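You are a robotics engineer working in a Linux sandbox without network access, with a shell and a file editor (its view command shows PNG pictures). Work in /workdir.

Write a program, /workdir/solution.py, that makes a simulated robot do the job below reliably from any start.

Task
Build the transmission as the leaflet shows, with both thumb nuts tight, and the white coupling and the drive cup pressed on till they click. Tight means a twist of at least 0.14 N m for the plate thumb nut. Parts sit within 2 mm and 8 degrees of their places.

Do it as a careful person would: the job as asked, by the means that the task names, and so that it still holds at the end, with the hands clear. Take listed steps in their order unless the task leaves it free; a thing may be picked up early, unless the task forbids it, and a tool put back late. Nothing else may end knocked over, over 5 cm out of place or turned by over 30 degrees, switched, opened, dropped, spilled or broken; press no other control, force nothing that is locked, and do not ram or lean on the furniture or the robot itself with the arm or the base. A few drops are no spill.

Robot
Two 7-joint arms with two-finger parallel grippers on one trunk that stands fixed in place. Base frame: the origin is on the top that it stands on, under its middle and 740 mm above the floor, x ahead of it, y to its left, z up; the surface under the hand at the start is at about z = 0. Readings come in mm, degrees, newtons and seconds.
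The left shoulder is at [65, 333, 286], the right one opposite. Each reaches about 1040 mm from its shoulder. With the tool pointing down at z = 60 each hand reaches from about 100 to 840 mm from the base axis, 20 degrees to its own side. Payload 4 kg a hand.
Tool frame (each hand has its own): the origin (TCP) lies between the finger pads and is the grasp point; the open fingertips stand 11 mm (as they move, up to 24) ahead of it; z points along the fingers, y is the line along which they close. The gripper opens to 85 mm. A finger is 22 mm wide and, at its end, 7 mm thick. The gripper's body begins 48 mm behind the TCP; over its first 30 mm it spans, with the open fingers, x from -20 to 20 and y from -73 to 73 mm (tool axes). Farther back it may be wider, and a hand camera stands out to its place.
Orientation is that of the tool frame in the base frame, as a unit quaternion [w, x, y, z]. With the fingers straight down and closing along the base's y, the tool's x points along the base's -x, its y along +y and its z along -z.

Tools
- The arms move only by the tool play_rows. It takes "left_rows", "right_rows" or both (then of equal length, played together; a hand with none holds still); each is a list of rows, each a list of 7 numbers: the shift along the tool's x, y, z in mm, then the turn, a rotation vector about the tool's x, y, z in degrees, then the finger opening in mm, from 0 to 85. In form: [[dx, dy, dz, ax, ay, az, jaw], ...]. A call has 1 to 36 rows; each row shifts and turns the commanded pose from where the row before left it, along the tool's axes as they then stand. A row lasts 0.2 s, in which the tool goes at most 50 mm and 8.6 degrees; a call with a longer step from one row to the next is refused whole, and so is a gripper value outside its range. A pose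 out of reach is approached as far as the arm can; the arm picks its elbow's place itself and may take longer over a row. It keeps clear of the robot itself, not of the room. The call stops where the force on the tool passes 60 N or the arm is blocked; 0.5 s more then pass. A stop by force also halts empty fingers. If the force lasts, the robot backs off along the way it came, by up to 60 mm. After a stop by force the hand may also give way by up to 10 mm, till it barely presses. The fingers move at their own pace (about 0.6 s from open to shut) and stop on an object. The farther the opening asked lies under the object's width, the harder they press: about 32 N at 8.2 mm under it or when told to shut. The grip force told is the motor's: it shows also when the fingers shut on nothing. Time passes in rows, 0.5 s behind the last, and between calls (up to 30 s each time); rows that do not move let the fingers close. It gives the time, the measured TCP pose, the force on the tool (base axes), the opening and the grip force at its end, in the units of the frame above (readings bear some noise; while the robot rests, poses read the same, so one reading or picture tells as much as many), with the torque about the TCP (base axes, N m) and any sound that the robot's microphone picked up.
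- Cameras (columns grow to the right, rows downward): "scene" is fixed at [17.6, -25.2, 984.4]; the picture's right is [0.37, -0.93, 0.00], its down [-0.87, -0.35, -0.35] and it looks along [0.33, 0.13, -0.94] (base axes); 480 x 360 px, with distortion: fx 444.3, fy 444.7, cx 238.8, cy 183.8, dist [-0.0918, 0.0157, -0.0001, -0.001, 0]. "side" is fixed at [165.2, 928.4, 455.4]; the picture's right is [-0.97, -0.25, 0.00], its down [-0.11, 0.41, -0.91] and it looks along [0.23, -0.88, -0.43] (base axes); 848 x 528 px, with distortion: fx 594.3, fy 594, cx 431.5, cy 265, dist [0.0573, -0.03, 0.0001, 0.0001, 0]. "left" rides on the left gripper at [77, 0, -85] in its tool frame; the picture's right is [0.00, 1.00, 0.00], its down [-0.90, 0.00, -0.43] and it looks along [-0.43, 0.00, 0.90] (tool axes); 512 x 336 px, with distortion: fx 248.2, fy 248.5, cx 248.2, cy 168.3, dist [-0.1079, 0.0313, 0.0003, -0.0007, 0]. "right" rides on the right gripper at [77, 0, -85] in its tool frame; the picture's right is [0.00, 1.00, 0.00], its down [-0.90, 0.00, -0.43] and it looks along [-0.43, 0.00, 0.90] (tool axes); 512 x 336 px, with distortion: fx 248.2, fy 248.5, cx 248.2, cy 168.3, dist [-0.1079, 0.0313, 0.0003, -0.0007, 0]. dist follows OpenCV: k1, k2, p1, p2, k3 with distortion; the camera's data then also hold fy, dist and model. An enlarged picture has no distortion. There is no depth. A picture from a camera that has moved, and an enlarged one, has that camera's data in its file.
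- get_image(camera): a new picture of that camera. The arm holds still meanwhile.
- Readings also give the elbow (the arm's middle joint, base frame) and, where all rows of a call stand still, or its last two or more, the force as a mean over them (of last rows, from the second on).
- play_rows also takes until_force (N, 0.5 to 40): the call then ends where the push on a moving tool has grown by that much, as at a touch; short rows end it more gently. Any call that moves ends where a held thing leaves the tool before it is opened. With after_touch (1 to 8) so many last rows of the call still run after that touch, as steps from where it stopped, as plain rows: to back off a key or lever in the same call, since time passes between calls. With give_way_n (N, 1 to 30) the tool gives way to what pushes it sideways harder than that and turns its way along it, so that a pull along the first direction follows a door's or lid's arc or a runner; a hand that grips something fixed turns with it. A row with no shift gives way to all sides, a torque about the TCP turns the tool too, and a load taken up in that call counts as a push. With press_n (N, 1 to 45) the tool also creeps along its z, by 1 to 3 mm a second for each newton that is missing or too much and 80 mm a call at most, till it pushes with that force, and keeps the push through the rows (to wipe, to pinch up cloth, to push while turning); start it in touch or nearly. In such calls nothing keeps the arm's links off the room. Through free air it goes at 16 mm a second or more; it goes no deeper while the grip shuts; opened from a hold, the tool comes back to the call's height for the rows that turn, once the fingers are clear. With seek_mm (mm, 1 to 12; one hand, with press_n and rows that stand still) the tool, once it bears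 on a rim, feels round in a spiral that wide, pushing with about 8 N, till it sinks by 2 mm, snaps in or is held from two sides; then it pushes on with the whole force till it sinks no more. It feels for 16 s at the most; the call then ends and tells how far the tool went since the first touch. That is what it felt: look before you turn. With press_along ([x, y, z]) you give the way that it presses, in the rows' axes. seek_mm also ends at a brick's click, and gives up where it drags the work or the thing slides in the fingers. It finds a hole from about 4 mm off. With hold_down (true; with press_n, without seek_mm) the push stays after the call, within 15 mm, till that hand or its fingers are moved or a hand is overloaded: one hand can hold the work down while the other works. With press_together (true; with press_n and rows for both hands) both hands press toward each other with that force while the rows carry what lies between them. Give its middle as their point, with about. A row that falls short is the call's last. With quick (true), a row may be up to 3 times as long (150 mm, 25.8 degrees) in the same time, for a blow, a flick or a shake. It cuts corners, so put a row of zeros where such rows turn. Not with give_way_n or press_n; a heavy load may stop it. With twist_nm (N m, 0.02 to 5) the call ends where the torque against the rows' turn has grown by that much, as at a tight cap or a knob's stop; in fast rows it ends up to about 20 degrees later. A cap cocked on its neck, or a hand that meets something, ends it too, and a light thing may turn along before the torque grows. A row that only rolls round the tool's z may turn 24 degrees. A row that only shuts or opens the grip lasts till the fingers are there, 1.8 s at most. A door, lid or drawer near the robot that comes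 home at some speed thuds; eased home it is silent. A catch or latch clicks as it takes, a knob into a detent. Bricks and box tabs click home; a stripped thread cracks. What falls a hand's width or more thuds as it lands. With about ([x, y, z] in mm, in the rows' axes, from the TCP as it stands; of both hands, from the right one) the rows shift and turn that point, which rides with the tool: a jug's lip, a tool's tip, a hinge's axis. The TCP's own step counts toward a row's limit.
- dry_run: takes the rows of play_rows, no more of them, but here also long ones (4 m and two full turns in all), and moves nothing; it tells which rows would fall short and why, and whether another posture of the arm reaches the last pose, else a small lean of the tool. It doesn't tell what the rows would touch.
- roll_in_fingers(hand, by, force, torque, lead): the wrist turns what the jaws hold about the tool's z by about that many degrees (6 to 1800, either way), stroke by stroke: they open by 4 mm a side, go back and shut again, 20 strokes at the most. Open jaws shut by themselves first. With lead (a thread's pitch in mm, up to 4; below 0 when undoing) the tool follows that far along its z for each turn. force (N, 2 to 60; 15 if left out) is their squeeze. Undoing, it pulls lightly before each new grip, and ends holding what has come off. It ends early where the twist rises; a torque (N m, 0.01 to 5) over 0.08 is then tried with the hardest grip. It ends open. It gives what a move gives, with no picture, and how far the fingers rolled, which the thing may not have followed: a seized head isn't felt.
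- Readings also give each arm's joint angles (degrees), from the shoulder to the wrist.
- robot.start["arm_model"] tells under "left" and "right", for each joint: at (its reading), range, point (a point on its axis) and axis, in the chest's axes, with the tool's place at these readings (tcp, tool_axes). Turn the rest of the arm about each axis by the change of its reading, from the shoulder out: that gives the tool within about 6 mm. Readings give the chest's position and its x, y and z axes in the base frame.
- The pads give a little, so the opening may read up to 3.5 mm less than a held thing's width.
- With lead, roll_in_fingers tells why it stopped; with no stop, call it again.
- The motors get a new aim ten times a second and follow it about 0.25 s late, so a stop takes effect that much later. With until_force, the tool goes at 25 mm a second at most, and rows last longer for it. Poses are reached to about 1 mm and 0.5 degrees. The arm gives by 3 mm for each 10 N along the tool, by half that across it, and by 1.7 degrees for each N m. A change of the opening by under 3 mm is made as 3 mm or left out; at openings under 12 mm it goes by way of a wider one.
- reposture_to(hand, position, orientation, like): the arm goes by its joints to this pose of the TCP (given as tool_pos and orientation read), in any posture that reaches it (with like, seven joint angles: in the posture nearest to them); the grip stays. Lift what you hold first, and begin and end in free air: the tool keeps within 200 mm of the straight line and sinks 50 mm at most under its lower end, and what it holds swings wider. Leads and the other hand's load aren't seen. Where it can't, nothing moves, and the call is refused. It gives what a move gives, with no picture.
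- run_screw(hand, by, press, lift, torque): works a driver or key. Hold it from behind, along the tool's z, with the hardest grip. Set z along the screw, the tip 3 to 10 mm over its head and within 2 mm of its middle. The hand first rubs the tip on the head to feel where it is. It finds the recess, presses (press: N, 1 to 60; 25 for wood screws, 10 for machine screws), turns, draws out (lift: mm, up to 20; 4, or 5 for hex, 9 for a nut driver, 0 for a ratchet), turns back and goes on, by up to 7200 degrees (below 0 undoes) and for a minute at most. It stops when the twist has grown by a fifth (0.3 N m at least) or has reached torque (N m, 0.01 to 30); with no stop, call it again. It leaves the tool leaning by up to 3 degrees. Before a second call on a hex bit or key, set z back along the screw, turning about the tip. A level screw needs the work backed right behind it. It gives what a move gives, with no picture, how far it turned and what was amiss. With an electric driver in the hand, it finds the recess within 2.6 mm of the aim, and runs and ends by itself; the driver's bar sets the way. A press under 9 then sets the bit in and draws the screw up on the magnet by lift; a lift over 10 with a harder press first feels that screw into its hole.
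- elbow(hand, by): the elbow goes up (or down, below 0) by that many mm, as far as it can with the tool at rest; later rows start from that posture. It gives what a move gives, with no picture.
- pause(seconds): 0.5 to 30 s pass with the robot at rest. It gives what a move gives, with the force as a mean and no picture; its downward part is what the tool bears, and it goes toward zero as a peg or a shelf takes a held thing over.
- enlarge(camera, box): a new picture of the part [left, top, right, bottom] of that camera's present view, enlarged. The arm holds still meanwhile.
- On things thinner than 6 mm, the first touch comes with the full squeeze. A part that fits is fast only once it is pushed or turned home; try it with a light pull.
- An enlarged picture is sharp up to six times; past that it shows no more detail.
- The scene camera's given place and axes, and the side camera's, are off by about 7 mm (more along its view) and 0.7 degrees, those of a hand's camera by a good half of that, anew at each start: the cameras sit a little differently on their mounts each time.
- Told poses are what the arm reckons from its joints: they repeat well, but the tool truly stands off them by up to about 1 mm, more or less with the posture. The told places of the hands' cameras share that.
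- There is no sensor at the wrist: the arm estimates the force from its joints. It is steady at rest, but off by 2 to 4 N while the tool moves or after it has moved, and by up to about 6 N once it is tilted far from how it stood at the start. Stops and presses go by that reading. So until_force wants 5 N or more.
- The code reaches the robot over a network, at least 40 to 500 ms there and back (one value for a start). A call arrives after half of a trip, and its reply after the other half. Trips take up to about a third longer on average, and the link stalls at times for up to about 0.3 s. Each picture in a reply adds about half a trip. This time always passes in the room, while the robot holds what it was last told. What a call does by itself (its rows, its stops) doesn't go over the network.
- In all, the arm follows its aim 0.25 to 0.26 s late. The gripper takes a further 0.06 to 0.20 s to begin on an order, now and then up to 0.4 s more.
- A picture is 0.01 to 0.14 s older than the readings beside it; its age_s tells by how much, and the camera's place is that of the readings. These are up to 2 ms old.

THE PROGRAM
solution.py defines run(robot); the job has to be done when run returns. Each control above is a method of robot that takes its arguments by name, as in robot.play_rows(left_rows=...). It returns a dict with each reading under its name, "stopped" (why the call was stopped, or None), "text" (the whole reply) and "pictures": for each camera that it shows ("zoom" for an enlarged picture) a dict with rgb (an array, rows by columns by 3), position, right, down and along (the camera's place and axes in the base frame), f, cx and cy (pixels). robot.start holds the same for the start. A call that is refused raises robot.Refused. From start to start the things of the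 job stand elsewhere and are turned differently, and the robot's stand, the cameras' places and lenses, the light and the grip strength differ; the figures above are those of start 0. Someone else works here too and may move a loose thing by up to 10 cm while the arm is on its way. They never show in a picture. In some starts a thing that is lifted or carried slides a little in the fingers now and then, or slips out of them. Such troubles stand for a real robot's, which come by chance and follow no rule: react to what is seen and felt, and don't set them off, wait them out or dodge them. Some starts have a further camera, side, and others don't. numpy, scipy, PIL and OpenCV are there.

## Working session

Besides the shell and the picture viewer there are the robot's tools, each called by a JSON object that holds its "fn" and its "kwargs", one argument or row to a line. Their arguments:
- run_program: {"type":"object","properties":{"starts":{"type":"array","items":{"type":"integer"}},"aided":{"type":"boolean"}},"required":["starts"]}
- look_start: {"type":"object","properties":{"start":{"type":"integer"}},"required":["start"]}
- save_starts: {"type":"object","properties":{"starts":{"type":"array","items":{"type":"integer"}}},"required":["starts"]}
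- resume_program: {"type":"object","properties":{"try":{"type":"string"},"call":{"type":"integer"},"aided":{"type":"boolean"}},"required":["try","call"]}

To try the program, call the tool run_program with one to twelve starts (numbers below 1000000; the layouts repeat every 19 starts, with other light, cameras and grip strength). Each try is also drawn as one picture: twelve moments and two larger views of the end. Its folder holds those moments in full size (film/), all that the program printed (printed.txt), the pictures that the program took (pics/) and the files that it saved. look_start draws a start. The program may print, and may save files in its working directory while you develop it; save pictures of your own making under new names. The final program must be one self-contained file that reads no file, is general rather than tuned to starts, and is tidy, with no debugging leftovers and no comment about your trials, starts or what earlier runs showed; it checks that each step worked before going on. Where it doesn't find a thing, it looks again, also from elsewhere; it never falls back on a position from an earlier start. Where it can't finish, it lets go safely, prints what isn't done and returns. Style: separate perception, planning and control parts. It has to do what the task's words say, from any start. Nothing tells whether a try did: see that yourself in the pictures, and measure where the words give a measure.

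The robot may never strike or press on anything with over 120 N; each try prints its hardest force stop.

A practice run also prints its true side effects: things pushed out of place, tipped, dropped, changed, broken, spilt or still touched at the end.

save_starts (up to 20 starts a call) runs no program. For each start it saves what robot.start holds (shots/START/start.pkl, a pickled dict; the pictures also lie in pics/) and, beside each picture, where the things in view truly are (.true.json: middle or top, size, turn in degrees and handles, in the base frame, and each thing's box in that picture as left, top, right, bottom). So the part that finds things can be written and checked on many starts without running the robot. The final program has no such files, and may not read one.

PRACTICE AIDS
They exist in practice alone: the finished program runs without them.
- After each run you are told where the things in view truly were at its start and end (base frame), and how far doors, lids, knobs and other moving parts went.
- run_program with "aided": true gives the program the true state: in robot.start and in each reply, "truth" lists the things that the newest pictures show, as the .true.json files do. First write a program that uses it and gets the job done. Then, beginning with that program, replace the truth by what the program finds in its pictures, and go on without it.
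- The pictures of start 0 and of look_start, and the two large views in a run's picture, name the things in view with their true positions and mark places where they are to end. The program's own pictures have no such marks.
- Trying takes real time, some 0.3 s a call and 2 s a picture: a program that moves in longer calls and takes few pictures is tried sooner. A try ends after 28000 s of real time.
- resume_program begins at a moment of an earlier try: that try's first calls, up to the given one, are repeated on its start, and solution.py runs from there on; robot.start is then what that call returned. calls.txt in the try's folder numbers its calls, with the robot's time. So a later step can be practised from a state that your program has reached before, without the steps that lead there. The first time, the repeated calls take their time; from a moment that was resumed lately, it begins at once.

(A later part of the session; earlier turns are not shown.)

```bash
cd /workdir; cat src/h_job.py
```

```text
# ======================================================================================
# Control: taking, fitting and fastening parts
# ======================================================================================

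SNUG, TIGHT = 0.18, 0.26  # N m; the twist at which a nut is down, and that with which it is finished
PUSHES = (20, 30, 40)     # N; for cup and coupling
PROBES = ((0, 0), (0.8, 0), (-0.8, 0), (0, 0.8), (0, -0.8), (0, 0))  # aims beside a seat, along the hand's axes


def surroundings(part, margin):
    """Points in and round a part."""
    low, high = part.shape.low - margin, part.shape.high + margin
    return apply(part.pose, grid(*(np.linspace(a, b, 4) for a, b in zip(low, high))))


class Errand:
    """What one hand does for one slot."""

    def __init__(self, crew, plan):
        self.crew, self.scene, self.plan, self.slot = crew, crew.scene, plan, plan.slot
        self.arm, self.goal = crew.engage(plan.hand), plan.place

    def attempt(self):
        """Carries the errand out. Where the arm finds no way, the next plan is to take another."""
        try:
            self.carry_out()
        except NoWay:
            self.scene.failed.append((self.arm.hand, self.goal.part @ self.plan.grip.tool))
            raise

    def hover(self, stance):
        return shift(z=stance.rise) @ stance.part @ self.plan.grip.tool

    def look_at_base(self, points):
        """Measures the base anew, in two views of points. Returns the views."""
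        views = self.crew.look(self.arm, self.hover(self.plan.place), points)
        base = find_base_again(views, self.scene, [self.scene.base], self.slot)
        if base is None:
            self.scene.doubt = self.scene.base[:3, 3]
            raise Trouble("the base is no longer where it was")
        self.scene.base = base.pose
        return views

    def inspect(self):
        """Makes sure that the slot's part is in it. Returns how far over its seat it is."""
        scene, slot, kind = self.scene, self.slot, self.slot.kind
        reach = 95 if kind is PLATE else 42
        around = apply(slot.pose(scene.base), grid(span(reach, reach), (-32, 0, 32), (0, kind.height)))
        found = find_in_slot(slot, self.look_at_base(around), scene)
        limits = (2.8, 8.5, 12) if kind in FASTENED else (1.8, 1.8, 6)
        aside, over, tilt = misfit(found, slot.pose(scene.base))
        if found.score > kind.evident and np.less((aside, over, tilt), limits).all():
            return over
        slot.filled = False
        if found.score > 1.3 * kind.evident:
            scene.loose.append(found)
        else:
            scene.doubt = found.middle
        raise Trouble(f"the {kind.name} is not in its place")

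    def carry_out(self):
        self.inspect()
        self.slot.done = True


class Handling(Errand):
    """One transfer, from the look at the loose part to the check of it in its slot."""

    def carry_out(self):
        self.kind, self.goal = self.plan.part.kind, self.plan.pick
        try:
            self.take(self.approach())
            self.goal = self.plan.place
            if self.slot:
                self.fit()
            else:
                self.set_down(self.plan.place)
        except SETBACKS:
            self.withdraw()
            raise
        if self.slot and self.kind not in FASTENED:
            super().carry_out()

    def holding(self):
        return -4 < self.arm.opening - self.plan.grip.width < 2.5

    def forget(self, why):
        """Takes the part out of the scene, so that it is sought again."""
        self.scene.loose.remove(self.plan.part)
        self.scene.doubt = self.plan.part.middle
        return Trouble(why)

    def approach(self):
        """Measures the loose part and brings the open fingers just over it. Returns its pose."""
        arm, plan, scene, part = self.arm, self.plan, self.scene, self.plan.part
        arm.set_jaw(plan.pick.opening)
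        views = self.crew.look(arm, self.hover(plan.pick), surroundings(part, 8))
        found = find_again(part, views, scene)
        if found is None:
            scene.mistaken.append(part)
            raise self.forget(f"the {self.kind.name} is no longer where it was")
        pose, expected = alike(found, plan.pick.part), part.middle
        if angle_between(pose[:3, 2], plan.pick.part[:3, 2]) > 8 or np.linalg.norm(found.middle - expected) > 7:
            part.pose, part.unsure = found.pose, found.score < FAIR
            raise Trouble(f"the {self.kind.name} lies otherwise than it seemed")
        tool = pose @ plan.grip.tool
        self.crew.travel(arm, shift(z=plan.pick.rise) @ tool, plan.pick.joints)
        clearance = surroundings(found, 0)[:, 2].max() + 6 - apply(tool, arm.outline())[:, 2].min()
        arm.go(shift(z=clearance) @ tool, 25)
        last, hiders = arm.look_at(surroundings(found, 4)), neighbours(part, scene)
        found = settled(found, views + [last], scene, hiders)
        if not still_there(found, views, last, hiders):
            raise self.forget(f"the {self.kind.name} has been moved")
        return alike(found, pose)

    def take(self, pose):
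        """Grips the part, a little deeper where that has failed before, and lifts it."""
        arm, plan = self.arm, self.plan
        tool = pose @ plan.grip.tool
        tool[2, 3] -= 0.8 * min(len(self.scene.failures(arm.hand, tool)), 2)
        if arm.feel(tool, 4):
            arm.rise(1.5)
        elif (lag := arm.pose[2, 3] - tool[2, 3]) > 0.4:
            arm.feel(shift(z=-lag) @ tool)
        if arm.pose[2, 3] < tool[2, 3] + 0.6 * self.kind.hold:
            arm.set_jaw(plan.grip.width - 9)
        if not self.holding():
            self.scene.failed.append((arm.hand, tool))
            arm.set_jaw(plan.pick.opening)
            raise self.forget(f"the fingers did not get hold of the {self.kind.name}")
        self.scene.loose.remove(plan.part)
        plan.pick.part, arm.load = pose, part_at(self.kind, centred(inverse(arm.pose) @ pose, plan.grip))
        arm.rise(12, 4)
        arm.rise(plan.pick.rise - 12, 15)
        self.check_load()

    def check_load(self):
        """Measures how the part sits in the fingers now."""
        arm = self.arm
        view = arm.look_at(surroundings(arm.riders(arm.pose)[1], 4), see_load=True)
        if not self.holding():
            raise Trouble(f"the {self.kind.name} has slipped out of the fingers")
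        found = find_in_hand(self.kind, view.tool @ arm.load.pose, view.tool, [view])
        if found.score > LIKELY:
            arm.load = part_at(self.kind, inverse(view.tool) @ found.pose)

    def tool_for(self, pose, height):
        """The tool's pose with the held part at a height over a pose."""
        return shift(z=height) @ pose @ inverse(self.arm.load.pose)

    def over(self, seat):
        """How far the held part's foot is over a seat."""
        return (self.arm.pose @ self.arm.load.pose - seat)[2, 3]

    def let_go(self, opening):
        self.arm.set_jaw(opening)
        self.arm.load = None
        self.arm.clear()

    def fit(self):
        arm, plan, scene, slot = self.arm, self.plan, self.scene, self.slot
        views = self.look_at_base(apply(scene.base, grid(span(80, 20), span(28, 14), (LOWER_TOP, slot.mouth))))
        seat, depth = spun_like(find_seat(slot, views, scene), plan.place.part), slot.mouth - slot.z
        self.crew.travel(arm, self.tool_for(seat, plan.place.rise), plan.place.joints)
        misses = []
        for probe in PROBES:
            arm.go(self.tool_for(seat, depth + 18), 15)
            close = arm.look_at(apply(slot.pose(scene.base), grid((-30, 30), (-28, 28), [depth])))
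            self.check_load()
            seat = spun_like(find_seat(slot, views + [close], scene), seat)
            aim = seat @ shift(*probe)
            arm.go(self.tool_for(aim, depth + 6), 6)
            if self.insert(aim, misses):
                slot.filled = True
                return self.let_go(plan.place.opening)
            misses.append(self.over(seat))
            arm.rise(max(depth + 10 - self.over(seat), 6), 6)
            if min(misses) > 6 and len(misses) == 3:
                break
        scene.failed.append((arm.hand, self.tool_for(seat, 0)))
        scene.question(slot)
        raise Trouble(f"the {self.kind.name} does not go in")

    def insert(self, seat, misses):
        """Lowers the held part into its seat, and feels for the way where it catches. Returns whether it is in.
        A bearing sinks so little before the fingertips land that a miss, on the rim, may have to tell the level."""
        arm, kind = self.arm, self.kind
        arm.feel(self.tool_for(seat, -4))
        if kind is BEARING:
            stands_out = apply(inverse(arm.load.pose), hand_points(self.plan.grip.width))[:, 2].min()
            limit = max(POCKET_DEPTH - 0.5 * min(stands_out, POCKET_DEPTH), *(miss - 1.3 for miss in misses), 0)
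            limit = 5.0 if len(misses) == len(PROBES) - 1 else min(limit, 4.2)
        else:
            limit = 7.5 if kind is NUT else 5.5
            if self.holding() and self.over(seat) > 4.2:
                self.work_in(seat)
        if not self.holding():
            raise Trouble(f"the {kind.name} has slipped out of the fingers")
        return self.over(seat) < limit and np.linalg.norm((arm.pose @ arm.load.pose - seat)[:2, 3]) < 3.5

    def work_in(self, seat):
        """Pushes a nut onto its stud, turns a gear to and fro while it bears on other teeth,
        and feels round for the way with anything else."""
        arm = self.arm
        if self.kind is NUT:
            arm.press(8)
        elif self.kind in GEARS and self.over(seat) > self.slot.mouth - self.slot.z + 1.5:
            turns = [arm.load.pose @ turn("z", a) @ inverse(arm.load.pose) for a in [2] * 5 + [-2] * 10 + [2] * 5]
            arm.press(6, [untwist(step) for step in turns])
        else:
            arm.press(8, seek_mm=3)

    def set_down(self, stance):
        arm = self.arm
        self.crew.travel(arm, self.tool_for(stance.part, stance.rise), stance.joints)
        self.check_load()
        arm.go(self.tool_for(stance.part, 18), 15)
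        arm.feel(self.tool_for(stance.part, -8))
        part = part_at(self.kind, stance.part)
        part.pose, part.unsure = shift(z=sunk(part, self.scene)) @ part.pose, lean(part.pose) > 10
        self.scene.loose.append(part)
        self.let_go(stance.opening)

    def lose(self):
        """Notes where the part has left the hand. If that is right over its slot, the slot is looked at first."""
        place, self.arm.load = self.arm.riders(self.arm.pose)[1].middle, None
        if self.slot and math.dist(place[:2], self.slot.pose(self.scene.base)[:2, 3]) < 6:
            self.slot.filled = True
        else:
            self.scene.doubt = place

    def withdraw(self):
        """Takes the hand clear, and puts back what it still holds; failing that, on whatever is under it."""
        arm = self.arm
        for _ in range(3):
            arm.set_jaw(arm.jaw)
            if arm.load and not self.holding():
                self.lose()
            with contextlib.suppress(*SETBACKS):
                arm.clear()
                if arm.load:
                    self.set_down(self.plan.pick)
                return
        if arm.load:
            arm.feel(shift(z=-arm.aim[2, 3]) @ arm.aim, 5)
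            self.lose()
            self.let_go(self.plan.place.opening)


class Fastening(Errand):
    """Tightens a nut that sits on its stud, or presses cup or coupling home."""

    def carry_out(self):
        arm, plan, slot = self.arm, self.plan, self.slot
        arm.set_jaw(plan.place.opening)
        over = self.inspect()
        tool = shift(z=over) @ spun_like(slot.pose(self.scene.base), plan.place.part) @ plan.grip.tool
        self.crew.travel(arm, shift(z=plan.place.rise) @ tool, plan.place.joints)
        try:
            arm.go(shift(z=14) @ tool, 15)
            fast = self.tighten(tool) if slot.kind is NUT else self.press_home(tool)
        finally:
            arm.set_jaw(plan.place.opening)
            arm.clear()
        over = self.inspect()
        if slot.kind is NUT and over < 0.9 and not fast:
            slot.filled = False
            self.scene.loose.append(part_at(NUT, end_for_end(slot.pose(self.scene.base), NUT)))
            raise Trouble("the thumb nut turns freely, as it does when it is upside down")
        if over > (2.2 if fast else 0.9):
            raise Trouble(f"the {slot.kind.name} is not fast yet")
        slot.done = True

    def tighten(self, tool):
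        if self.arm.feel(tool, 3):
            raise Trouble("the fingers met something beside the nut")
        snug = any(self.arm.roll(1080, SNUG) for _ in range(4))
        if snug:
            self.arm.roll(40, TIGHT)
        return snug

    def press_home(self, tool):
        self.arm.feel(shift(z=-4) @ tool)
        for force in PUSHES:
            self.arm.press(force)
            if "snap" in self.crew.link.heard:
                return True
        return False


class Dragging(Errand):
    """Draws a loose part away from what keeps the fingers from gripping it."""

    def carry_out(self):
        arm, plan = self.arm, self.plan
        tool = plan.place.part @ plan.grip.tool
        arm.set_jaw(0)
        self.crew.travel(arm, self.hover(plan.place), plan.place.joints)
        try:
            arm.go(shift(z=10) @ tool, 15)
            if arm.feel(shift(z=-9) @ tool):
                arm.press(TOUCH, [np.r_[plan.way @ tool[:3, :3] / 24, 0, 0, 0]] * 24)
        finally:
            arm.clear()


# ======================================================================================
# The job
# ======================================================================================

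ATTEMPTS = 16      # for each slot
VAIN_SEARCHES = 2  # of the whole table, before a part is given up for lost


class Job:
    def __init__(self, robot):
        self.scene = Scene()
        self.crew = Crew(robot, self.scene)
        self.vain_searches = 0

    def survey(self):
        crew = self.crew
        hands = sorted(crew.arms, key=lambda hand: hand != crew.busy)
        return [view for hand in hands for view in crew.survey(hand, survey_poses(hand, crew.arms[hand].camera))]

    def explore(self):
        """Looks the table over, and corrects the hands' cameras on the base."""
        crew, scene = self.crew, self.scene
        crew.begin()
        views = self.survey()
        for arm in crew.arms.values():
            arm.camera.wood = wood_tint([view for view in views if view.camera is arm.camera])
        read_room(scene, views)
        base = find_plate(BASE, views, scene, scene.fixtures())
        if base is None:
            raise GiveUp("the base is not in sight")
        scene.base = base.pose
        for hand in reversed(crew.arms):
            arm = crew.engage(hand)
            face = apply(scene.base, grid((-90, 90), (-30, 30), [LOWER_TOP]))
            close = [arm.look_at(face) for _ in crew.visit(arm, calibration_poses(hand, scene.base))]
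            if len(close) < 3:
                raise GiveUp(f"the {hand} hand can't get a good look at the base")
            scene.base = calibrate(arm.camera, close, scene.base, scene.fixtures())
        read_room(scene, views)
        look_over(scene, views)

    def sweeps(self, doubt):
        """Ever wider looks: round a doubtful place, at the assembly, over the table, and at all of it closely."""
        crew, scene = self.crew, self.scene
        base = scene.base[:3, 3]
        if doubt is not None:
            yield crew.survey_round(doubt)
            if np.linalg.norm((doubt - base)[:2]) > 60:
                yield crew.survey_round(base)
        yield self.survey()
        for place in grid((480, 280, 100), np.arange(scene.right + 110, scene.left, 220)):
            yield crew.survey_round(place)

    def examine(self, kind):
        """Takes a close look at the parts of a kind that the wide views left unsure."""
        scene = self.scene
        for part in [part for part in scene.loose if part.kind is kind and part.unsure]:
            views = self.crew.close_up(surroundings(part, 14))
            if found := views and find_again(part, views, scene):
                scene.loose[scene.loose.index(part)] = found
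            else:
                scene.discard(part)

    def accounted_for(self, kind):
        self.examine(kind)
        self.scene.claim()
        return not self.scene.missing(kind)

    def search(self, kind):
        """Looks till every part of a kind is accounted for. After the nearest looks, faint likenesses count too."""
        scene, sweeps, unread = self.scene, filter(None, self.sweeps(self.scene.doubt)), []
        scene.doubt = None
        for count, views in enumerate(sweeps):
            if len(close := views_of(scene.base[:3, 3], views)) > 1:
                if base := find_base_again(close, scene, [scene.base]) or find_moved_base(views, scene):
                    scene.base = base.pose
            look_over(scene, views, anyhow=True)
            unread.append(views)
            while not self.accounted_for(kind) and unread and count:
                find_round_parts(scene, unread.pop(0), LIKELY, anyhow=True)
            if not scene.missing(kind):
                return
        self.vain_searches += 1
        if self.vain_searches == VAIN_SEARCHES and not scene.at_hand(kind):
            raise GiveUp(f"no {kind.name} is in sight")

    def step(self, slot):
        """Does the next thing that a slot needs."""
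        crew, scene = self.crew, self.scene
        self.examine(slot.kind)
        if scene.doubt is not None or not (slot.filled or scene.at_hand(slot.kind)):
            self.search(slot.kind)
        if slot.filled:
            plan = plan_visit(scene, slot, crew.room, crew.postures(), crew.busy)
            (Fastening if slot.kind in FASTENED else Errand)(crew, plan).attempt()
        elif plan := plan_transfer(scene, slot, crew.room, crew.postures(), crew.busy):
            Handling(crew, plan).attempt()
        else:
            self.free(scene.at_hand(slot.kind)[0])

    def free(self, part):
        """Has a part that can't be gripped looked at again; if that has been done, draws it aside first."""
        crew, scene = self.crew, self.scene
        scene.doubt, again = part.middle, any(part.distance(place) < DRAGS[0] for place in scene.awkward)
        scene.awkward.append(part.middle)
        if not again:
            part.unsure = True
            raise Trouble(f"the {part.kind.name} can't be gripped where it seems to lie")
        if (plan := plan_drag(scene, part, crew.room, crew.postures())) is None:
            scene.discard(part)
            raise Trouble(f"the {part.kind.name} is out of reach")
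        Dragging(crew, plan).attempt()

    def build(self):
        """Works on the first slot that isn't done, till all are."""
        attempts, last = dict.fromkeys(self.scene.slots, ATTEMPTS), None
        while slot := next((slot for slot in self.scene.slots if not slot.done), None):
            if not attempts[slot]:
                raise GiveUp(f"the {slot.name} can't be fitted")
            if slot is not last:
                self.crew.link.heard, last = "", slot
            attempts[slot] -= 1
            try:
                self.step(slot)
            except SETBACKS as trouble:
                print(f"{slot.name}: {trouble}")

    def finish(self):
        """Takes the hands clear and tells what isn't done."""
        with contextlib.suppress(*SETBACKS):
            self.crew.park()
        left = [slot.name for slot in self.scene.slots if not slot.done]
        print("Not done: " + ", ".join(left) if left else "The transmission is built.")


def run(robot):
    job = Job(robot)
    try:
        job.explore()
        job.build()
    except (*SETBACKS, GiveUp) as reason:
        print(f"Giving up: {reason}")
    job.finish()
```

```bash
cd /workdir; nproc; for d in runs/029_start* runs/028_start*; do echo $d $(tail -1 $d/calls.txt | cut -c1-60) "|" $(grep -i -E "cpu|process" $d/printed.txt | tail -1 | cut -c1-100); done; cat dev/t_debug.py | head -80; cat src/g_arm.py
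```

```text
2
runs/029_start124 645 1245.6 s reposture_to | TROUBLES 1 ['501:thumb nut at the axle end:the thumb nut has been moved'] cpu 130
runs/029_start125 648 1254.6 s reposture_to | TROUBLES 1 ['150:lower axle bearing:the right arm was stopped: stopped in row 3 (right hand): the he
runs/029_start126 765 1447.7 s reposture_to | TROUBLES 5 ['217:idler gear:the idler gear has been moved', '285:idler gear:the idler gear lies othe
runs/029_start127 606 1212.7 s reposture_to | TROUBLES 0 [] cpu 99
runs/029_start128 631 1239.9 s reposture_to | TROUBLES 1 ['231:large gear:the large gear has been moved'] cpu 103
runs/029_start129 2494 6402.2 s reposture_to | TROUBLES 16 ['202:idler gear:the idler gear has been moved', '231:idler gear:the fingers did not get
runs/029_start130 601 1162.2 s reposture_to | TROUBLES 0 [] cpu 93
runs/029_start131 603 1152.2 s reposture_to | TROUBLES 0 [] cpu 86
runs/029_start132 1254 3191.4 s reposture_to | TROUBLES 7 ['120:lower idler bearing:the right arm was stopped: stopped (right hand): the held thing
runs/029_start133 650 1210.3 s reposture_to | TROUBLES 2 ['125:lower idler bearing:the right arm was stopped: stopped in row 4 (right hand): the h
runs/029_start134 627 1266.3 s reposture_to | TROUBLES 0 [] cpu 123
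runs/029_start135 639 1225.1 s reposture_to | TROUBLES 1 ['386:upper idler bearing:the right arm was stopped: stopped in row 5 (right hand): the h
runs/028_start112 598 1117.6 s reposture_to | TROUBLES 0 [] cpu 91
runs/028_start113 601 1300.9 s reposture_to | TROUBLES 0 [] cpu 91
runs/028_start114 747 1721.2 s reposture_to | TROUBLES 6 ['158:lower axle bearing:the bearing has slipped out of the fingers', '208:idler gear:the
runs/028_start115 609 1145.8 s reposture_to | TROUBLES 1 ['228:large gear:the large gear lies otherwise than it seemed'] cpu 117
runs/028_start116 443 1086.3 s reposture_to | TROUBLES 16 ["186:idler gear:the idler gear can't be gripped where it seems to lie", '204:idler gear
runs/028_start117 732 1476.8 s reposture_to | TROUBLES 1 ["362:upper plate:the upper plate can't be gripped where it seems to lie"] cpu 340
runs/028_start118 602 1224.8 s reposture_to | TROUBLES 0 [] cpu 100
runs/028_start119 850 1944.2 s reposture_to | TROUBLES 6 ['233:idler gear:the idler gear has been moved', '303:large gear:the left arm was stopped
runs/028_start120 610 1294.9 s reposture_to | TROUBLES 0 [] cpu 110
runs/028_start121 604 1126.4 s reposture_to | TROUBLES 0 [] cpu 105
runs/028_start122 635 1451.6 s reposture_to | TROUBLES 1 ['491:thumb nut at the axle end:the thumb nut has been moved'] cpu 98
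runs/028_start123 603 1154.2 s reposture_to | TROUBLES 0 [] cpu 109

# ---- development harness ----
import pickle, time, sys, os, base64, zlib
np.set_printoptions(precision=2, suppress=True, linewidth=200)
DBG = dict(n=0, calls=0, link=None, log=[])
def _t(): return DBG['link'].readings.get('t', 0) if DBG['link'] else 0
def say(*a): print(f'[{DBG["calls"]} t{_t():.0f}]', *a, flush=True)
def _p(T): return f'{T[:3,3]} lean {lean(T):.1f} hd {heading(T):.1f}'
_call = Link.call
def call(self, control, **a):
    DBG['link'] = self; DBG['calls'] += 1
    try: r = _call(self, control, **a)
    except Trouble as e:
        say('REFUSED', e); raise
    h = a.get('hand') or a.get('camera') or ('left' if 'left_rows' in a else 'right')
    if r.get('heard') or (r.get('stopped') and 'until_force' not in a) or control == 'roll_in_fingers': say('  ..', control, r.get('fingers rolled', ''), r.get('heard') or '', str(r.get('stopped'))[:90])
    if control != 'enlarge':
        o = {k: v for k, v in a.items() if k not in ('left_rows', 'right_rows', 'hand', 'like', 'orientation', 'position', 'press_along')}
        rows = a.get(h + '_rows')
        extra = {k: v for k, v in r.items() if not k.startswith(('left', 'right', 'chest')) and k not in ('t', 'text', 'pictures', 'truth', 'arm_model') and v is not None}
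        DBG['log'].append(f"{DBG['calls']} t{_t():.1f} {control} {h} {np.sum(rows,0)[:6] if rows else ''} {rows[0][6] if rows else ''} {o} -> {np.array(r[h+'_tool_pos'])} F{np.array(r[h+'_ft_force'])} M{np.array(r[h+'_ft_torque'])} w{r[h+'_grip_width']} {extra}")
    return r
Link.call = call
def _tr(name, p):
    T = DBG['link'].readings.get('truth') or []
    c = [t for t in T if 'centre' in t and np.linalg.norm(np.array(t['centre']) - p) < 12]
    return ' '.join(f"truth[{t['name']} d{p - np.array(t['centre'])} tilt{t.get('tilt')}]" for t in c)
def _keep(v): return dict(mount=v.camera.mount, jpg=cv2.imencode('.png', v.rgb)[1], f=v.focal, centre=v.centre, told=v.told, corr=v.camera.correction, wood=v.camera.wood, blockers=v.blockers)
def _save(tag, views, items, args=None):
    DBG['n'] += 1; ims = []
    for v in views[:4]:
        im = v.rgb.copy()
        for sh, pose, col, hid in items:
            if pose is None: continue
            p, _, _ = v.outline(sh, pose, hid)
            for x, y in v.project(p): im[int(round(y)), int(round(x))] = col
        ims.append(cv2.resize(im, (512, 336)))
    cv2.imwrite(f'd{DBG["n"]:03d}_{tag}.jpg', np.hstack(ims)[..., ::-1], [cv2.IMWRITE_JPEG_QUALITY, 92])
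    if args is not None: pickle.dump(dict(views=[_keep(v) for v in views], args=args), open(f'd{DBG["n"]:03d}_{tag}.pkl', 'wb'))
    return f'd{DBG["n"]:03d}'
def _plain(o):
    if isinstance(o, Part): return ('part', o.kind.name, o.pose, o.score)
    if isinstance(o, Solid): return ('solid', o.shape.boxes, o.shape.cylinders, o.pose)
    if isinstance(o, Scene): return ('scene', {k: _plain(v) for k, v in o.__dict__.items()})
    if isinstance(o, Slot): return ('slot', o.name, {k: v for k, v in o.__dict__.items() if k not in ('kind', 'host')})
    if isinstance(o, Kind): return ('kind', o.name)
    if isinstance(o, View): return ('view', _keep(o))
    if isinstance(o, list): return [_plain(x) for x in o]
    return o
def _unplain(o):
    K = {k.name: k for k in (*ROUND_KINDS, PLATE, BASE)}
    if isinstance(o, list): return [_unplain(x) for x in o]
    if not (isinstance(o, tuple) and isinstance(o[0], str)): return o
    if o[0] == 'part': return part_at(K[o[1]], o[2], o[3])
    if o[0] == 'solid': return Solid(Shape(boxes=o[1], cylinders=o[2]), o[3])
    if o[0] == 'scene': return Scene(**{k: _unplain(v) for k, v in o[1].items()})
    if o[0] == 'slot':
        s = [s for s in leaflet_steps() if s.name == o[1]][0]
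        for k in o[2]:
            if k not in ('x', 'z', 'mouth'): setattr(s, k, o[2][k])
        return s
    if o[0] == 'kind': return K[o[1]]
    return o
_keep0 = _keep
def _keep(v): d = _keep0(v); d['blockers'] = _plain(list(d['blockers'])); return d
_seat = find_seat
def found_quiet(): return sys._getframe(3).f_code.co_name == 'find_in_empty_slots'
G, M = (0, 255, 0), (255, 0, 255)
def wrap(name):
    def deco(after):
        f = globals()[name]
        def g(*a, **k):
            t0 = time.process_time(); before = _plain([x for x in a if not (isinstance(x, list) and x and isinstance(x[0], View)) and not callable(x) and not isinstance(x, Camera)])
            r = f(*a, **k); after(r, before, f'{time.process_time()-t0:.1f}s', *a); return r
        globals()[name] = g
    return deco
@wrap('find_again')
def _(r, b, dt, part, views, scene):
    say('  again', part.kind.name, _save('again', views, [(part.shape, r and r.pose, G, ())], b), dt, r and f'{_p(r.pose)} moved {r.middle - part.middle} s{r.score:.2f} {_tr(0, r.middle)}')
@wrap('find_base_again')
# ======================================================================================
# Control: one arm
# ======================================================================================

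TOUCH = 6.0  # N; the least push that the arm tells from its own friction


class Link:
    """The calls to the robot, the newest readings and the sounds heard lately."""

    def __init__(self, robot):
        self.robot, self.readings, self.heard = robot, dict(robot.start), ""

    def call(self, control, **arguments):
        try:
            reply = getattr(self.robot, control)(**arguments)
        except self.robot.Refused as refusal:
            raise NoWay(f"{control} was refused: {refusal}") from None
        self.readings.update(reply)
        self.heard += str(reply.get("heard") or "")
        return reply


class Arm:
    """One arm. Its moves are reckoned from the commanded pose, about which friction scatters the true one."""

    def __init__(self, link, hand):
        self.link, self.hand = link, hand
        start = link.robot.start
        self.chain, self.camera = Chain(start, hand), Camera(start["pictures"][hand], self.told)
        self.aim, self.samples = self.pose, 1
        self.jaw = min(self.opening, FULL_OPENING)
        self.load = None  # the held part, with its pose in the tool's frame

    def reading(self, name):
        return np.array(self.link.readings[f"{self.hand}_{name}"], float)

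    @property
    def told(self):
        rotation = Rotation.from_quat(np.roll(self.reading("orientation"), -1))
        return frame(rotation.as_matrix(), self.reading("tool_pos"))

    @property
    def pose(self):
        return shift(*self.camera.bias) @ self.told

    @property
    def joints(self):
        return self.reading("joint angles")

    @property
    def opening(self):
        return float(self.reading("grip_width"))

    def riders(self, tool=np.eye(4)):
        """The fingers and the held part."""
        fingers = Solid(finger_shape(self.opening), tool)
        return [fingers, part_at(self.load.kind, tool @ self.load.pose)] if self.load else [fingers]

    def outline(self):
        """Points on the hand and the held part, in the tool's frame."""
        points = [hand_points(round(min(self.opening, FULL_OPENING)))[::4]]
        points += [apply(self.load.pose, self.load.shape.edges[::5, :3])] if self.load else []
        return np.vstack(points)

    def arrive(self, goal=None):
        """Averages the measured pose into the commanded one; without a goal, the two are taken to agree."""
        if goal is None or np.linalg.norm((self.pose - goal)[:3, 3]) > 2:
            self.aim, self.samples = self.pose, 1
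        else:
            self.samples = min(self.samples + 1, 5)
            self.aim = goal @ twist(untwist(inverse(goal) @ self.pose) / self.samples)

    def play(self, rows, **options):
        rows = [[float(value) for value in row] + [float(self.jaw)] for row in rows]
        return self.link.call("play_rows", **{f"{self.hand}_rows": rows}, **options)

    def move(self, goal, stride=40.0, **options):
        """Goes straight to a pose. Returns why the move was stopped, or None."""
        whole = untwist(inverse(self.aim) @ goal)
        count = max(1, math.ceil(max(np.linalg.norm(whole[:3]) / stride, np.linalg.norm(whole[3:]) / 8)))
        poses = [twist(whole * k / count) for k in range(count + 1)]
        rows = [untwist(inverse(a) @ b) for a, b in zip(poses, poses[1:])]
        stops = (self.play(rows[first:first + 36], **options)["stopped"] for first in range(0, count, 36))
        stopped = next(filter(None, stops), None)
        self.arrive(None if stopped else goal)
        return stopped

    def go(self, goal, stride=40.0):
        """Goes straight to a pose through free air."""
        if stopped := self.move(goal, stride):
            raise Trouble(f"the {self.hand} arm was stopped: {stopped}")

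    def rise(self, height, stride=25.0):
        self.go(shift(z=height) @ self.aim, stride)

    def clear(self):
        """Goes straight up till the hand and its load are over everything on the table."""
        height = TRAVEL_HEIGHT - apply(self.aim, self.outline())[:, 2].min()
        if height > 1:
            self.rise(height, 15)

    def feel(self, goal, stride=2.0):
        """Goes straight to a pose, or till it touches something. Returns whether it did."""
        return bool(self.move(goal, stride, until_force=TOUCH))

    def press(self, force, rows=np.zeros((3, 6)), **options):
        """Pushes straight down with a force through the rows."""
        reply = self.play(rows, press_n=force, press_along=(-self.pose[2, :3]).tolist(), **options)
        self.arrive()
        return reply

    def swing(self, goal, joints):
        """Goes to a pose by the joints."""
        quaternion = np.roll(Rotation.from_matrix(goal[:3, :3]).as_quat(), 1)
        reply = self.link.call("reposture_to", hand=self.hand, position=(goal[:3, 3] - self.camera.bias).tolist(),
                               orientation=quaternion.tolist(), like=joints.tolist())
        self.samples = 1
        self.arrive(goal)
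        if reply["stopped"]:
            raise Trouble(f"the {self.hand} arm was stopped: {reply['stopped']}")

    def roll(self, degrees, torque):
        """Screws what is between the fingers on. Returns whether it got tight."""
        reply = self.link.call("roll_in_fingers", hand=self.hand, by=degrees, force=15, torque=torque, lead=PITCH)
        self.arrive()
        if reply["stopped"] and "torque asked" not in reply["stopped"]:
            raise Trouble(f"the turning was stopped: {reply['stopped']}")
        return bool(reply["stopped"])

    def set_jaw(self, opening):
        self.jaw = min(max(opening, 0.0), FULL_OPENING)
        self.play([np.zeros(6)])

    def picture(self, box, see_load=False):
        reply = self.link.call("enlarge", camera=self.hand, box=[int(round(value)) for value in box])
        self.camera.learn(reply["pictures"]["zoom"], self.told)
        view = View(reply["pictures"]["zoom"], self.camera)
        view.blockers = self.riders(view.tool)[:1 if see_load else None]
        return view

    def look_at(self, points, see_load=False):
        return self.picture(self.camera.box_around(points, self.pose), see_load)


# ======================================================================================
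# Control: both arms, travel and looking round
# ======================================================================================

SURVEY_BOXES = ((80, 0, 256, 116), (240, 0, 416, 116), (80, 104, 256, 220), (240, 104, 416, 220))


class Crew:
    """Both arms, of which one works while the other is parked."""

    def __init__(self, robot, scene):
        self.link, self.scene = Link(robot), scene
        self.arms = {hand: Arm(self.link, hand) for hand in COLUMNS}
        self.busy = None

    def room(self, hand, without=None):
        other = next(arm for arm in self.arms.values() if arm.hand != hand)
        return Room(self.scene, hand, self.arms[hand].chain, arm_solids(other.chain, PARKED), without)

    def postures(self):
        return {hand: arm.joints if hand == self.busy else PARKED for hand, arm in self.arms.items()}

    def begin(self):
        """Lifts both hands high over the table and parks them."""
        for arm in self.arms.values():
            arm.rise(max(0, 330 - arm.aim[2, 3]))
        for arm in reversed(self.arms.values()):
            self.swing(arm, PARKED)

    def engage(self, hand):
        if self.busy != hand:
            self.park()
        self.busy = hand
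        return self.arms[hand]

    def park(self):
        if self.busy:
            arm = self.arms[self.busy]
            self.travel(arm, arm.chain.forward(PARKED)[0], PARKED)
        self.busy = None

    def swing(self, arm, joints, goal=None, splits=2):
        """Goes straight in the joints' space, in two halves where the whole way is refused."""
        goal, start = arm.chain.forward(joints)[0] if goal is None else goal, arm.joints
        try:
            arm.swing(goal, joints)
        except NoWay:
            if not splits:
                raise
            self.swing(arm, (start + joints) / 2, None, splits - 1)
            self.swing(arm, joints, goal, splits - 1)

    def travel(self, arm, goal, joints):
        *vias, _ = self.room(arm.hand).route(arm.joints, joints, arm.outline())
        for via in vias:
            self.swing(arm, via)
        if abs(joints - arm.joints).max() < 25:
            arm.go(goal, 30)
        else:
            self.swing(arm, joints, goal)

    def visit(self, arm, poses):
        """Goes to each of the poses that the arm can get to, and yields there."""
        for pose in poses:
            joints = self.room(arm.hand).stand(pose, arm.outline())
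            if joints is not None:
                with contextlib.suppress(NoWay):
                    self.travel(arm, pose, joints)
                    yield pose

    def tour(self, hand, poses):
        """Takes an open hand through poses, and yields its arm at each."""
        arm = self.engage(hand)
        arm.set_jaw(FULL_OPENING)
        return (arm for _ in self.visit(arm, poses))

    def survey(self, hand, poses):
        return [arm.picture(box) for arm in self.tour(hand, poses) for box in SURVEY_BOXES]

    def sides(self, place, away, height):
        """The hand that can best look at a place from three sides, and its poses."""
        choices = {}
        for hand, arm in self.arms.items():
            room, poses = self.room(hand), poses_round(arm.camera, place, away, height)
            choices[hand] = [pose for pose in poses if room.stand(pose, hand_points(FULL_OPENING)) is not None][:3]
        return max(choices.items(), key=lambda choice: (len(choice[1]), choice[0] == self.busy))

    def survey_round(self, place):
        return self.survey(*self.sides(place, 85, 320))

    def close_up(self, points):
        place = points.mean(0)
        return [arm.look_at(points) for arm in self.tour(*self.sides(place, 120, 230 + place[2]))]

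    def look(self, arm, hover, points):
        """Two close views of points, from poses near a hover pose."""
        scene = self.scene
        hiders = [solid for solid in scene.fixtures() + scene.loose if solid.distance(points.mean(0)) > 5]
        poses = lookouts(self.room(arm.hand), arm.camera, hover, arm.outline(), arm.riders(), hiders, points)
        views = [arm.look_at(points) for _ in self.visit(arm, poses)]
        if len(views) < len(poses):
            raise NoWay("there is no free way to a place to look from")
        return views
```

```bash
cd /workdir; cut -c1-170 runs/029_start132/printed.txt | head -150
```

```text
[61 t108]   cal d001 6 [298.55  34.48   0.  ] lean 0.0 hd -89.4 [ 0.68 -3.36 -3.73 -0.08  0.33 -0.4 ] mount [ 76.99  -0.14 -84.36] bias [-0.73  0.56 -0.01]
[74 t152]   cal d002 6 [299.69  33.49  -0.  ] lean 0.0 hd -89.4 [ 0.58 -1.59 -9.43  0.34 -0.03 -0.2 ] mount [ 77.13  -0.03 -84.81] bias [0.63 0.86 0.  ]
[74 t152]   over d003 27.7s 32 views; missing [] new upper plate [ 347. -200.   18.] L0 s0.90 ; bearing [247. 326.  18.] L0 s0.76 ; thumb nut [ 223. -315.    6.] L0 s0.74
[74 t152] PLAN lower motor bearing 1.1s right from [246.89 325.64  17.75] lean 0 tilt 0 w 22 open 38 cost 2.3 
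[80 t199]   again bearing d004 0.1s [244.99 326.27  13.78] lean 0.0 hd 0.0 moved [-1.9   0.63 -0.47] s0.87 
[83 t203]   there True [244.93 326.29  13.87] 0.74/0.85 d005
[88 t210]   hand d006 0.1s foot [-0.06 -0.02 26.93] change [-0.   -0.02  0.01] [-0.  -0.2  0. ] s0.84
[92 t217]   base d007 0.1s [298.6   34.66   0.31] lean 0.0 hd -89.4 moved [-1.09  1.17  0.31] s0.79
[96 t221]   hand d008 0.1s foot [-0.1   0.02 26.91] change [-0.04  0.04 -0.02] [-0.01 -0.12 -0.  ] s0.82
[96 t221]   seat d009 vs base [ 0.25 -0.15 -0.18] alone [0.03 0.01 0.07]
[98 t226]   touch bearing over 1.0 [-0.06  0.11] F [ 1.1 -0.4  0.6]
[104 t234]   base d010 0.1s [298.59  34.57   0.09] lean 0.0 hd -89.4 moved [-0.01 -0.09 -0.22] s0.71
[104 t234]   slot d011 0.1s bearing misfit [0.48 0.36 0.85] s0.68 
[104 t234] PLAN lower idler bearing 1.6s right from [195.07 269.7   17.65] lean 0 tilt 0 w 22 open 38 cost 1.4 
[110 t247]   again bearing d012 0.1s [192.81 269.99  13.95] lean 0.0 hd 0.0 moved [-2.26  0.29 -0.2 ] s0.82 
[113 t251]   there True [192.84 270.01  13.91] 0.80/0.84 d013
[118 t258]   hand d014 0.1s foot [-0.08  0.03 26.87] change [0.24 0.03 0.08] [-0.06  0.05 -0.  ] s0.82
[119 t261]   .. reposture_to   stopped (right hand): the held thing left the tool; the commanded pose is now the measured
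lower idler bearing: the right arm was stopped: stopped (right hand): the held thing left the tool; the commanded pose is now the measured one
[136 t285]   over d015 29.6s 12 views; missing [] new bearing [247. 207.  25.] L3 s0.47 ;
[143 t338]   again bearing d016 1.8s None
[150 t362]   again bearing d017 2.3s [245.49 218.03  13.64] lean 61.8 hd -84.8 moved [ 0.63  0.88 -2.6 ] s0.23 
[166 t389]   base d018 0.2s [298.55  34.52   0.57] lean 0.1 hd -89.3 moved [-0.05 -0.05  0.48] s0.80
[166 t389]   over d019 17.0s 12 views; missing ['bearing'] new 
[209 t468]   base d020 0.4s [299.84  33.9    0.01] lean 0.0 hd -89.4 moved [ 1.29 -0.62 -0.55] s0.57
[209 t468]   over d021 55.6s 32 views; missing [] new bearing [248. 206.  18.] L0 s0.27 ;
[216 t518]   again bearing d022 2.2s None
[234 t585]   over d023 7.7s 12 views; missing ['bearing'] new 
[250 t629]   over d024 18.0s 12 views; missing ['bearing'] new 
[263 t682]   over d025 11.0s 8 views; missing ['bearing'] new 
[276 t729]   over d026 16.3s 8 views; missing ['bearing'] new 
[284 t783]   again bearing d027 2.2s None
[300 t810]   over d028 9.7s 12 views; missing ['bearing'] new 
[318 t866]   over d029 15.5s 12 views; missing ['bearing'] new 
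[325 t917]   again bearing d030 2.5s [ 326.05 -198.51   13.16] lean 85.6 hd -150.8 moved [ 7.95  8.96 -7.66] s0.23 
[325 t917] PLAN lower idler bearing 2.5s right from [246.91 269.54  17.63] lean 0 tilt 0 w 22 open 38 cost 0.8 
[330 t930]   again bearing d031 0.1s [245.04 270.15  13.86] lean 0.0 hd 0.0 moved [-1.87  0.6  -0.27] s0.80 
[333 t933]   there True [245.03 270.19  13.87] 0.69/0.80 d032
[338 t940]   hand d033 0.1s foot [ 0.01  0.08 27.06] change [-0.53  0.08 -0.23] [-0.04 -0.5   0.  ] s0.73
[342 t948]   base d034 0.2s [298.77  34.63  -0.05] lean 0.1 hd -89.3 moved [-1.06  0.73 -0.06] s0.79
[346 t952]   hand d035 0.1s foot [ 0.01  0.15 26.96] change [ 0.    0.07 -0.1 ] [-0.11 -0.36 -0.  ] s0.81
[346 t952]   seat d036 vs base [-0.36 -0.09 -0.05] alone [-0.03 -0.09  0.  ]
[348 t956]   touch bearing over 1.0 [-0.08 -0.01] F [ 0.2 -0.3  1.1]
[354 t964]   base d037 0.1s [298.76  34.52  -0.52] lean 0.1 hd -89.3 moved [-0.01 -0.11 -0.47] s0.76
[354 t964]   slot d038 0.1s bearing misfit [0.56 0.3  0.7 ] s0.66 
[354 t964] PLAN lower axle bearing 2.3s right from [195.06 213.72  17.55] lean 0 tilt 0 w 22 open 38 cost 1.0 
[359 t973]   again bearing d039 0.1s [193.38 214.2   14.11] lean 0.0 hd -0.0 moved [-1.68  0.48  0.06] s0.86 
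[362 t977]   there True [193.31 214.24  13.98] 0.67/0.85 d040
[367 t984]   hand d041 0.1s foot [-0.27  0.1  26.95] change [0.2  0.1  0.06] [-0.12 -0.06  0.  ] s0.76
[371 t989]   base d042 0.3s [298.65  34.45   0.  ] lean 0.1 hd -89.4 moved [-0.12 -0.08  0.52] s0.80
[375 t993]   hand d043 0.1s foot [-0.29  0.15 26.94] change [-0.03  0.05 -0.01] [-0.17 -0.14  0.  ] s0.81
[375 t993]   seat d044 vs base [ 0.16 -0.15 -0.02] alone [ 0.02 -0.05 -0.03]
[377 t998]   touch bearing over 1.1 [-0.26 -0.1 ] F [-0.2 -0.5  0.5]
[383 t1005]   base d045 0.1s [298.74  34.24  -0.09] lean 0.0 hd -89.5 moved [ 0.09 -0.2  -0.09] s0.78
[383 t1005]   slot d046 0.1s bearing misfit [0.48 0.56 1.  ] s0.69 
[383 t1005] PLAN small gear 2.0s right from [339.71 385.13  28.03] lean 0 tilt 15 w 7.5 open 23.5 cost 2.2 
[388 t1015]   again small gear d047 0.1s [337.66 385.32   0.29] lean 0.1 hd 0.0 moved [-2.07  0.26  0.26] s0.64 
[391 t1019]   there True [337.65 385.27   0.22] 0.52/0.52 d048
[396 t1027]   hand d049 0.1s foot [-9.55 -0.15 63.69] change [ 0.69 -0.15  0.9 ] [-0.04 -1.93 -0.02] s0.37
[400 t1036]   base d050 0.2s [299.18  33.87   0.16] lean 0.2 hd -89.4 moved [ 0.44 -0.38  0.25] s0.78
[404 t1040]   hand d051 0.1s foot [-9.39 -0.04 63.74] change [0.16 0.11 0.04] [0.01 0.24 0.  ] s0.36
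[404 t1040]   seat d052 vs base [0.03 0.66 0.04] alone [-0.33 -0.1  -0.06]
[406 t1045]   touch small gear over 7.5 [0.   0.86] F [1.3 1.7 0.4]
[407 t1062]   touch small gear over 5.0 [ 1.9  -0.22] F [-1.7  3.6  7.4]
[413 t1069]   base d053 0.1s [299.1   34.28   0.39] lean 0.1 hd -89.4 moved [-0.08  0.41  0.23] s0.76
[413 t1069]   slot d054 0.1s small gear misfit [0.82 0.39 0.14] s0.48 
[413 t1069] PLAN idler gear 0.7s right from [163.87 142.76  23.9 ] lean 0 tilt 0 w 7.5 open 23.5 cost 0.0 
[418 t1077]   again idler gear d055 0.1s [162.5  143.08  -0.16] lean 0.2 hd 0.0 moved [-1.44  0.39 -0.06] s0.57 
[421 t1081]   there True [162.44 142.98  -0.19] 0.35/0.42 d056
[426 t1088]   hand d057 0.1s foot [ 0.12 -0.14 61.44] change [ 0.57 -0.14  0.02] [0.18 0.33 0.  ] s0.34
[430 t1094]   base d058 0.3s [298.85  34.41  -0.15] lean 0.1 hd -89.3 moved [-0.26  0.13 -0.53] s0.79
[434 t1097]   hand d059 0.1s foot [ 0.34 -0.15 61.37] change [ 0.22 -0.   -0.07] [ 0.09  0.3  -0.  ] s0.32
[434 t1097]   seat d060 vs base [-0.42  0.15  0.09] alone [ 0.   -0.12 -0.1 ]
[436 t1103]   touch idler gear over -0.6 [0.16 0.39] F [ 1.3 -0.7  0.9]
[442 t1110]   base d061 0.1s [298.58  34.63  -0.08] lean 0.0 hd -89.3 moved [-0.26  0.23  0.06] s0.72
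[442 t1110]   slot d062 0.1s idler gear misfit [0.18 0.38 0.84] s0.35 
[442 t1110] PLAN large gear 1.3s right from [177.33  72.44  27.38] lean 0 tilt 0 w 7.5 open 23.5 cost 0.0 
[447 t1117]   again large gear d063 0.1s [176.49  73.21  -0.05] lean 0.2 hd 0.0 moved [-0.89  0.86  0.57] s0.56 
[450 t1120]   there True [176.41  73.1   -0.13] 0.32/0.46 d064
[455 t1128]   hand d065 0.2s foot [ 0.38 -0.12 64.44] change [ 0.58 -0.12 -0.02] [0.2  0.28 0.  ] s0.46
[459 t1133]   base d066 0.3s [298.6   34.52  -0.04] lean 0.1 hd -89.3 moved [ 0.02 -0.11  0.04] s0.78
[463 t1137]   hand d067 0.1s foot [ 0.48 -0.06 64.42] change [ 0.1   0.06 -0.03] [-0.01 -0.    0.  ] s0.42
[463 t1137]   seat d068 vs base [-0.16 -0.07  0.15] alone [ 0.16  0.07 -0.15]
[465 t1143]   touch large gear over -0.6 [0.42 0.  ] F [ 1.2 -0.7  1.1]
[471 t1150]   base d069 0.1s [298.84  34.17  -0.39] lean 0.1 hd -89.4 moved [ 0.24 -0.35 -0.35] s0.75
[471 t1150]   slot d070 0.1s large gear misfit [0.19 0.49 0.14] s0.32 
[471 t1150] PLAN sleeve at the motor end 1.2s right from [344.99 260.5   22.41] lean 0 tilt 0 w 15.5 open 31.5 cost 0.1 
[476 t1159]   again sleeve d071 0.1s [343.13 261.45   7.17] lean 0.0 hd 0.0 moved [-1.87  0.95  0.26] s0.70 
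[479 t1162]   there True [343.05 261.32   7.08] 0.50/0.69 d072
[484 t1170]   hand d073 0.1s foot [-0.42  0.08 41.16] change [0.04 0.08 0.01] [0.01 0.24 0.  ] s0.68
[488 t1176]   base d074 0.3s [298.7   34.59  -0.17] lean 0.1 hd -89.4 moved [-0.14  0.42  0.22] s0.81
[492 t1180]   hand d075 0.1s foot [-0.34  0.08 41.17] change [0.08 0.   0.01] [ 0.04  0.16 -0.  ] s0.73
[492 t1180]   seat d076 vs base [-0.13  0.01 -0.09] alone [-0.09  0.03  0.05]
[494 t1189]   touch sleeve over 0.0 [ 0.23 -0.38] F [0.4 0.2 0.6]
[500 t1196]   base d077 0.1s [298.48  34.67  -0.18] lean 0.1 hd -89.3 moved [-0.22  0.08 -0.01] s0.66
[500 t1196]   slot d078 0.1s sleeve misfit [0.27 0.91 0.12] s0.60 
[500 t1196] PLAN sleeve at the axle end 12.3s left from [442.87 298.48  15.23] lean 0 tilt 0 w 15.5 open 31.5 cost 4.6 
[506 t1224]   again sleeve d079 0.0s [442.69 298.32  -0.06] lean 0.2 hd 0.0 moved [-0.21 -0.11  0.21] s0.79 
[509 t1227]   there True [442.61 298.28   0.07] 0.74/0.79 d080
[514 t1235]   hand d081 0.0s foot [-0.12  0.27 41.3 ] change [-0.05  0.27  0.03] [-0.07 -0.04 -0.  ] s0.76
[519 t1242]   base d082 0.3s [299.88  33.25   0.16] lean 0.0 hd -89.5 moved [ 1.4  -1.42  0.34] s0.83
[523 t1246]   hand d083 0.1s foot [-0.02  0.28 41.3 ] change [ 0.09  0.01 -0.  ] [ 0.01  0.23 -0.  ] s0.70
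[523 t1246]   seat d084 vs base [-0.23 -0.02 -0.09] alone [-0.11  0.77  0.11]
[525 t1255]   touch sleeve over 0.1 [-0.15  0.09] F [-1.7  2.2  0.8]
[531 t1262]   base d085 0.1s [299.62  33.86  -0.86] lean 0.1 hd -89.4 moved [-0.27  0.61 -1.02] s0.75
[531 t1262]   slot d086 0.1s sleeve misfit [0.51 0.82 0.27] s0.66 
[531 t1262] NO PLAN upper plate 0.8s
upper plate: the upper plate can't be gripped where it seems to lie
[538 t1287]   again upper plate d087 0.3s [ 348.4  -200.61   15.09] lean 0.4 hd -90.0 moved [-0.08 -0.65 -0.79] s0.81 
[554 t1313]   over d088 20.6s 12 views; missing ['bearing'] new 
[554 t1313] PLAN upper plate 0.1s left from [ 348.44 -200.63   19.45] lean 0 tilt 0 w 56 open 72 cost 0.8 
[559 t1343]   again upper plate d089 0.1s [ 348.47 -200.86   15.14] lean 0.2 hd -90.0 moved [ 0.01 -0.22 -0.31] s0.78 
[562 t1346]   there True [ 348.44 -200.83   15.04] 0.76/0.76 d090
[566 t1353]   .. play_rows   stopped in row 5 (left hand): the held thing left the tool; the commanded pose is now the 
upper plate: the left arm was stopped: stopped in row 5 (left hand): the held thing left the tool; the commanded pose is now the measured one
[584 t1381]   over d091 16.5s 12 views; missing ['bearing'] new upper plate [ 348. -202.   19.] L0 s0.91 ;
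[584 t1381] PLAN upper plate 0.1s left from [ 348.43 -201.75   19.41] lean 0 tilt 0 w 56 open 72 cost 0.9 
[589 t1407]   again upper plate d092 0.2s [ 348.56 -202.03   15.04] lean 0.1 hd -89.7 moved [ 0.13 -0.28 -0.37] s0.81 
[592 t1410]   there True [ 348.47 -201.93   15.04] 0.73/0.80 d093
[597 t1417]   hand d094 0.2s foot [ 0.08  0.08 20.29] change [-0.09  0.08  0.26] [-0.   -0.33  0.08] s0.74
[600 t1424]   .. reposture_to  thud stopped (left hand): the held thing left the tool; the commanded pose is now the measured 
upper plate: the left arm was stopped: stopped (left hand): the held thing left the tool; the commanded pose is now the measured one
[617 t1451]   base d095 0.2s [299.53  33.45   0.42] lean 0.1 hd -89.5 moved [-0.09 -0.41  1.28] s0.74
[617 t1451]   over d096 11.3s 12 views; missing ['bearing'] new upper plate [185.  35.   4.] L0 s0.90 ;
[617 t1451] PLAN upper plate 0.1s left from [185.    35.18   4.42] lean 0 tilt 0 w 56 open 72 cost 4.2 
[622 t1472]   again upper plate d097 0.2s [184.79  35.23  -0.05] lean 0.0 hd -92.4 moved [-0.21  0.05 -0.46] s0.82 
[625 t1475]   there True [184.85  35.2   -0.01] 0.78/0.82 d098
[630 t1482]   hand d099 0.2s foot [-0.01  0.11 22.32] change [0.17 0.11 0.42] [ 0.06 -0.34  0.04] s0.76
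[634 t1489]   base d100 0.3s [299.53  33.29  -0.02] lean 0.1 hd -89.5 moved [ 0.   -0.16 -0.44] s0.75
[638 t1492]   hand d101 0.2s foot [ 0.07  0.08 22.24] change [ 0.08 -0.03 -0.09] [-0.01  0.06 -0.04] s0.77
[638 t1492]   seat d102 vs base [-0.01 -0.02 -0.01] alone [0.01 0.02 0.01]
[640 t1499]   touch upper plate over -0.5 [0.33 0.06] F [-2.4  1.9 -0.8]
[646 t1506]   base d103 0.3s [299.59  33.82  -0.89] lean 0.1 hd -89.4 moved [ 0.06  0.53 -0.87] s0.82
[646 t1506]   slot d104 0.1s upper plate misfit [0.78 0.83 0.29] s0.84 
[646 t1506] PLAN upper motor bearing 3.3s right from [195.07 325.68  17.76] lean 0 tilt -5 w 22 open 38 cost 4.2 
[652 t1527]   again bearing d105 0.1s [192.97 326.01  13.96] lean 0.1 hd 0.0 moved [-2.09  0.32 -0.3 ] s0.76 
[655 t1530]   there True [192.91 326.07  13.94] 0.73/0.80 d106
[660 t1537]   hand d107 0.1s foot [ 0.28  0.09 27.19] change [-0.39  0.09 -0.05] [-0.19  0.12  0.03] s0.77
[664 t1545]   base d108 0.1s [299.07  34.02  -0.11] lean 0.1 hd -89.4 moved [-0.52  0.2   0.79] s0.79
[668 t1548]   hand d109 0.1s foot [ 0.69  0.09 27.37] change [ 0.42 -0.01  0.18] [-0.04  0.42  0.01] s0.81
[668 t1548]   seat d110 vs base [-0.13 -0.28  0.05] alone [-0.05 -0.03 -0.05]
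[670 t1554]   touch bearing over 1.5 [0.36 0.03] F [0.5 0.5 0.1]
[676 t1560]   base d111 0.1s [299.14  33.75   0.18] lean 0.1 hd -89.4 moved [ 0.07 -0.27  0.29] s0.84
[676 t1560]   slot d112 0.1s bearing misfit [0.29 0.02 1.64] s0.80 
[676 t1560] PLAN upper idler bearing 3.1s right from [245.81 214.96  15.29] lean 62 tilt 22 w 22 open 31 cost 6.5 RELAY
[681 t1573]   again bearing d113 1.5s [247.47 214.87  18.39] lean 94.5 hd -101.3 moved [2.16 3.37 2.82] s0.32 
upper idler bearing: the bearing lies otherwise than it seemed
[682 t1576] PLAN upper idler bearing 4.2s right from [247.97 218.33  18.11] lean 94 tilt -22 w 22 open 38 cost 9.3 RELAY
[689 t1615]   again bearing d114 1.5s [248.66 205.43  20.61] lean 1.8 hd 27.0 moved [  0.67 -12.79   5.99] s0.22 
upper idler bearing: the bearing lies otherwise than it seemed
```

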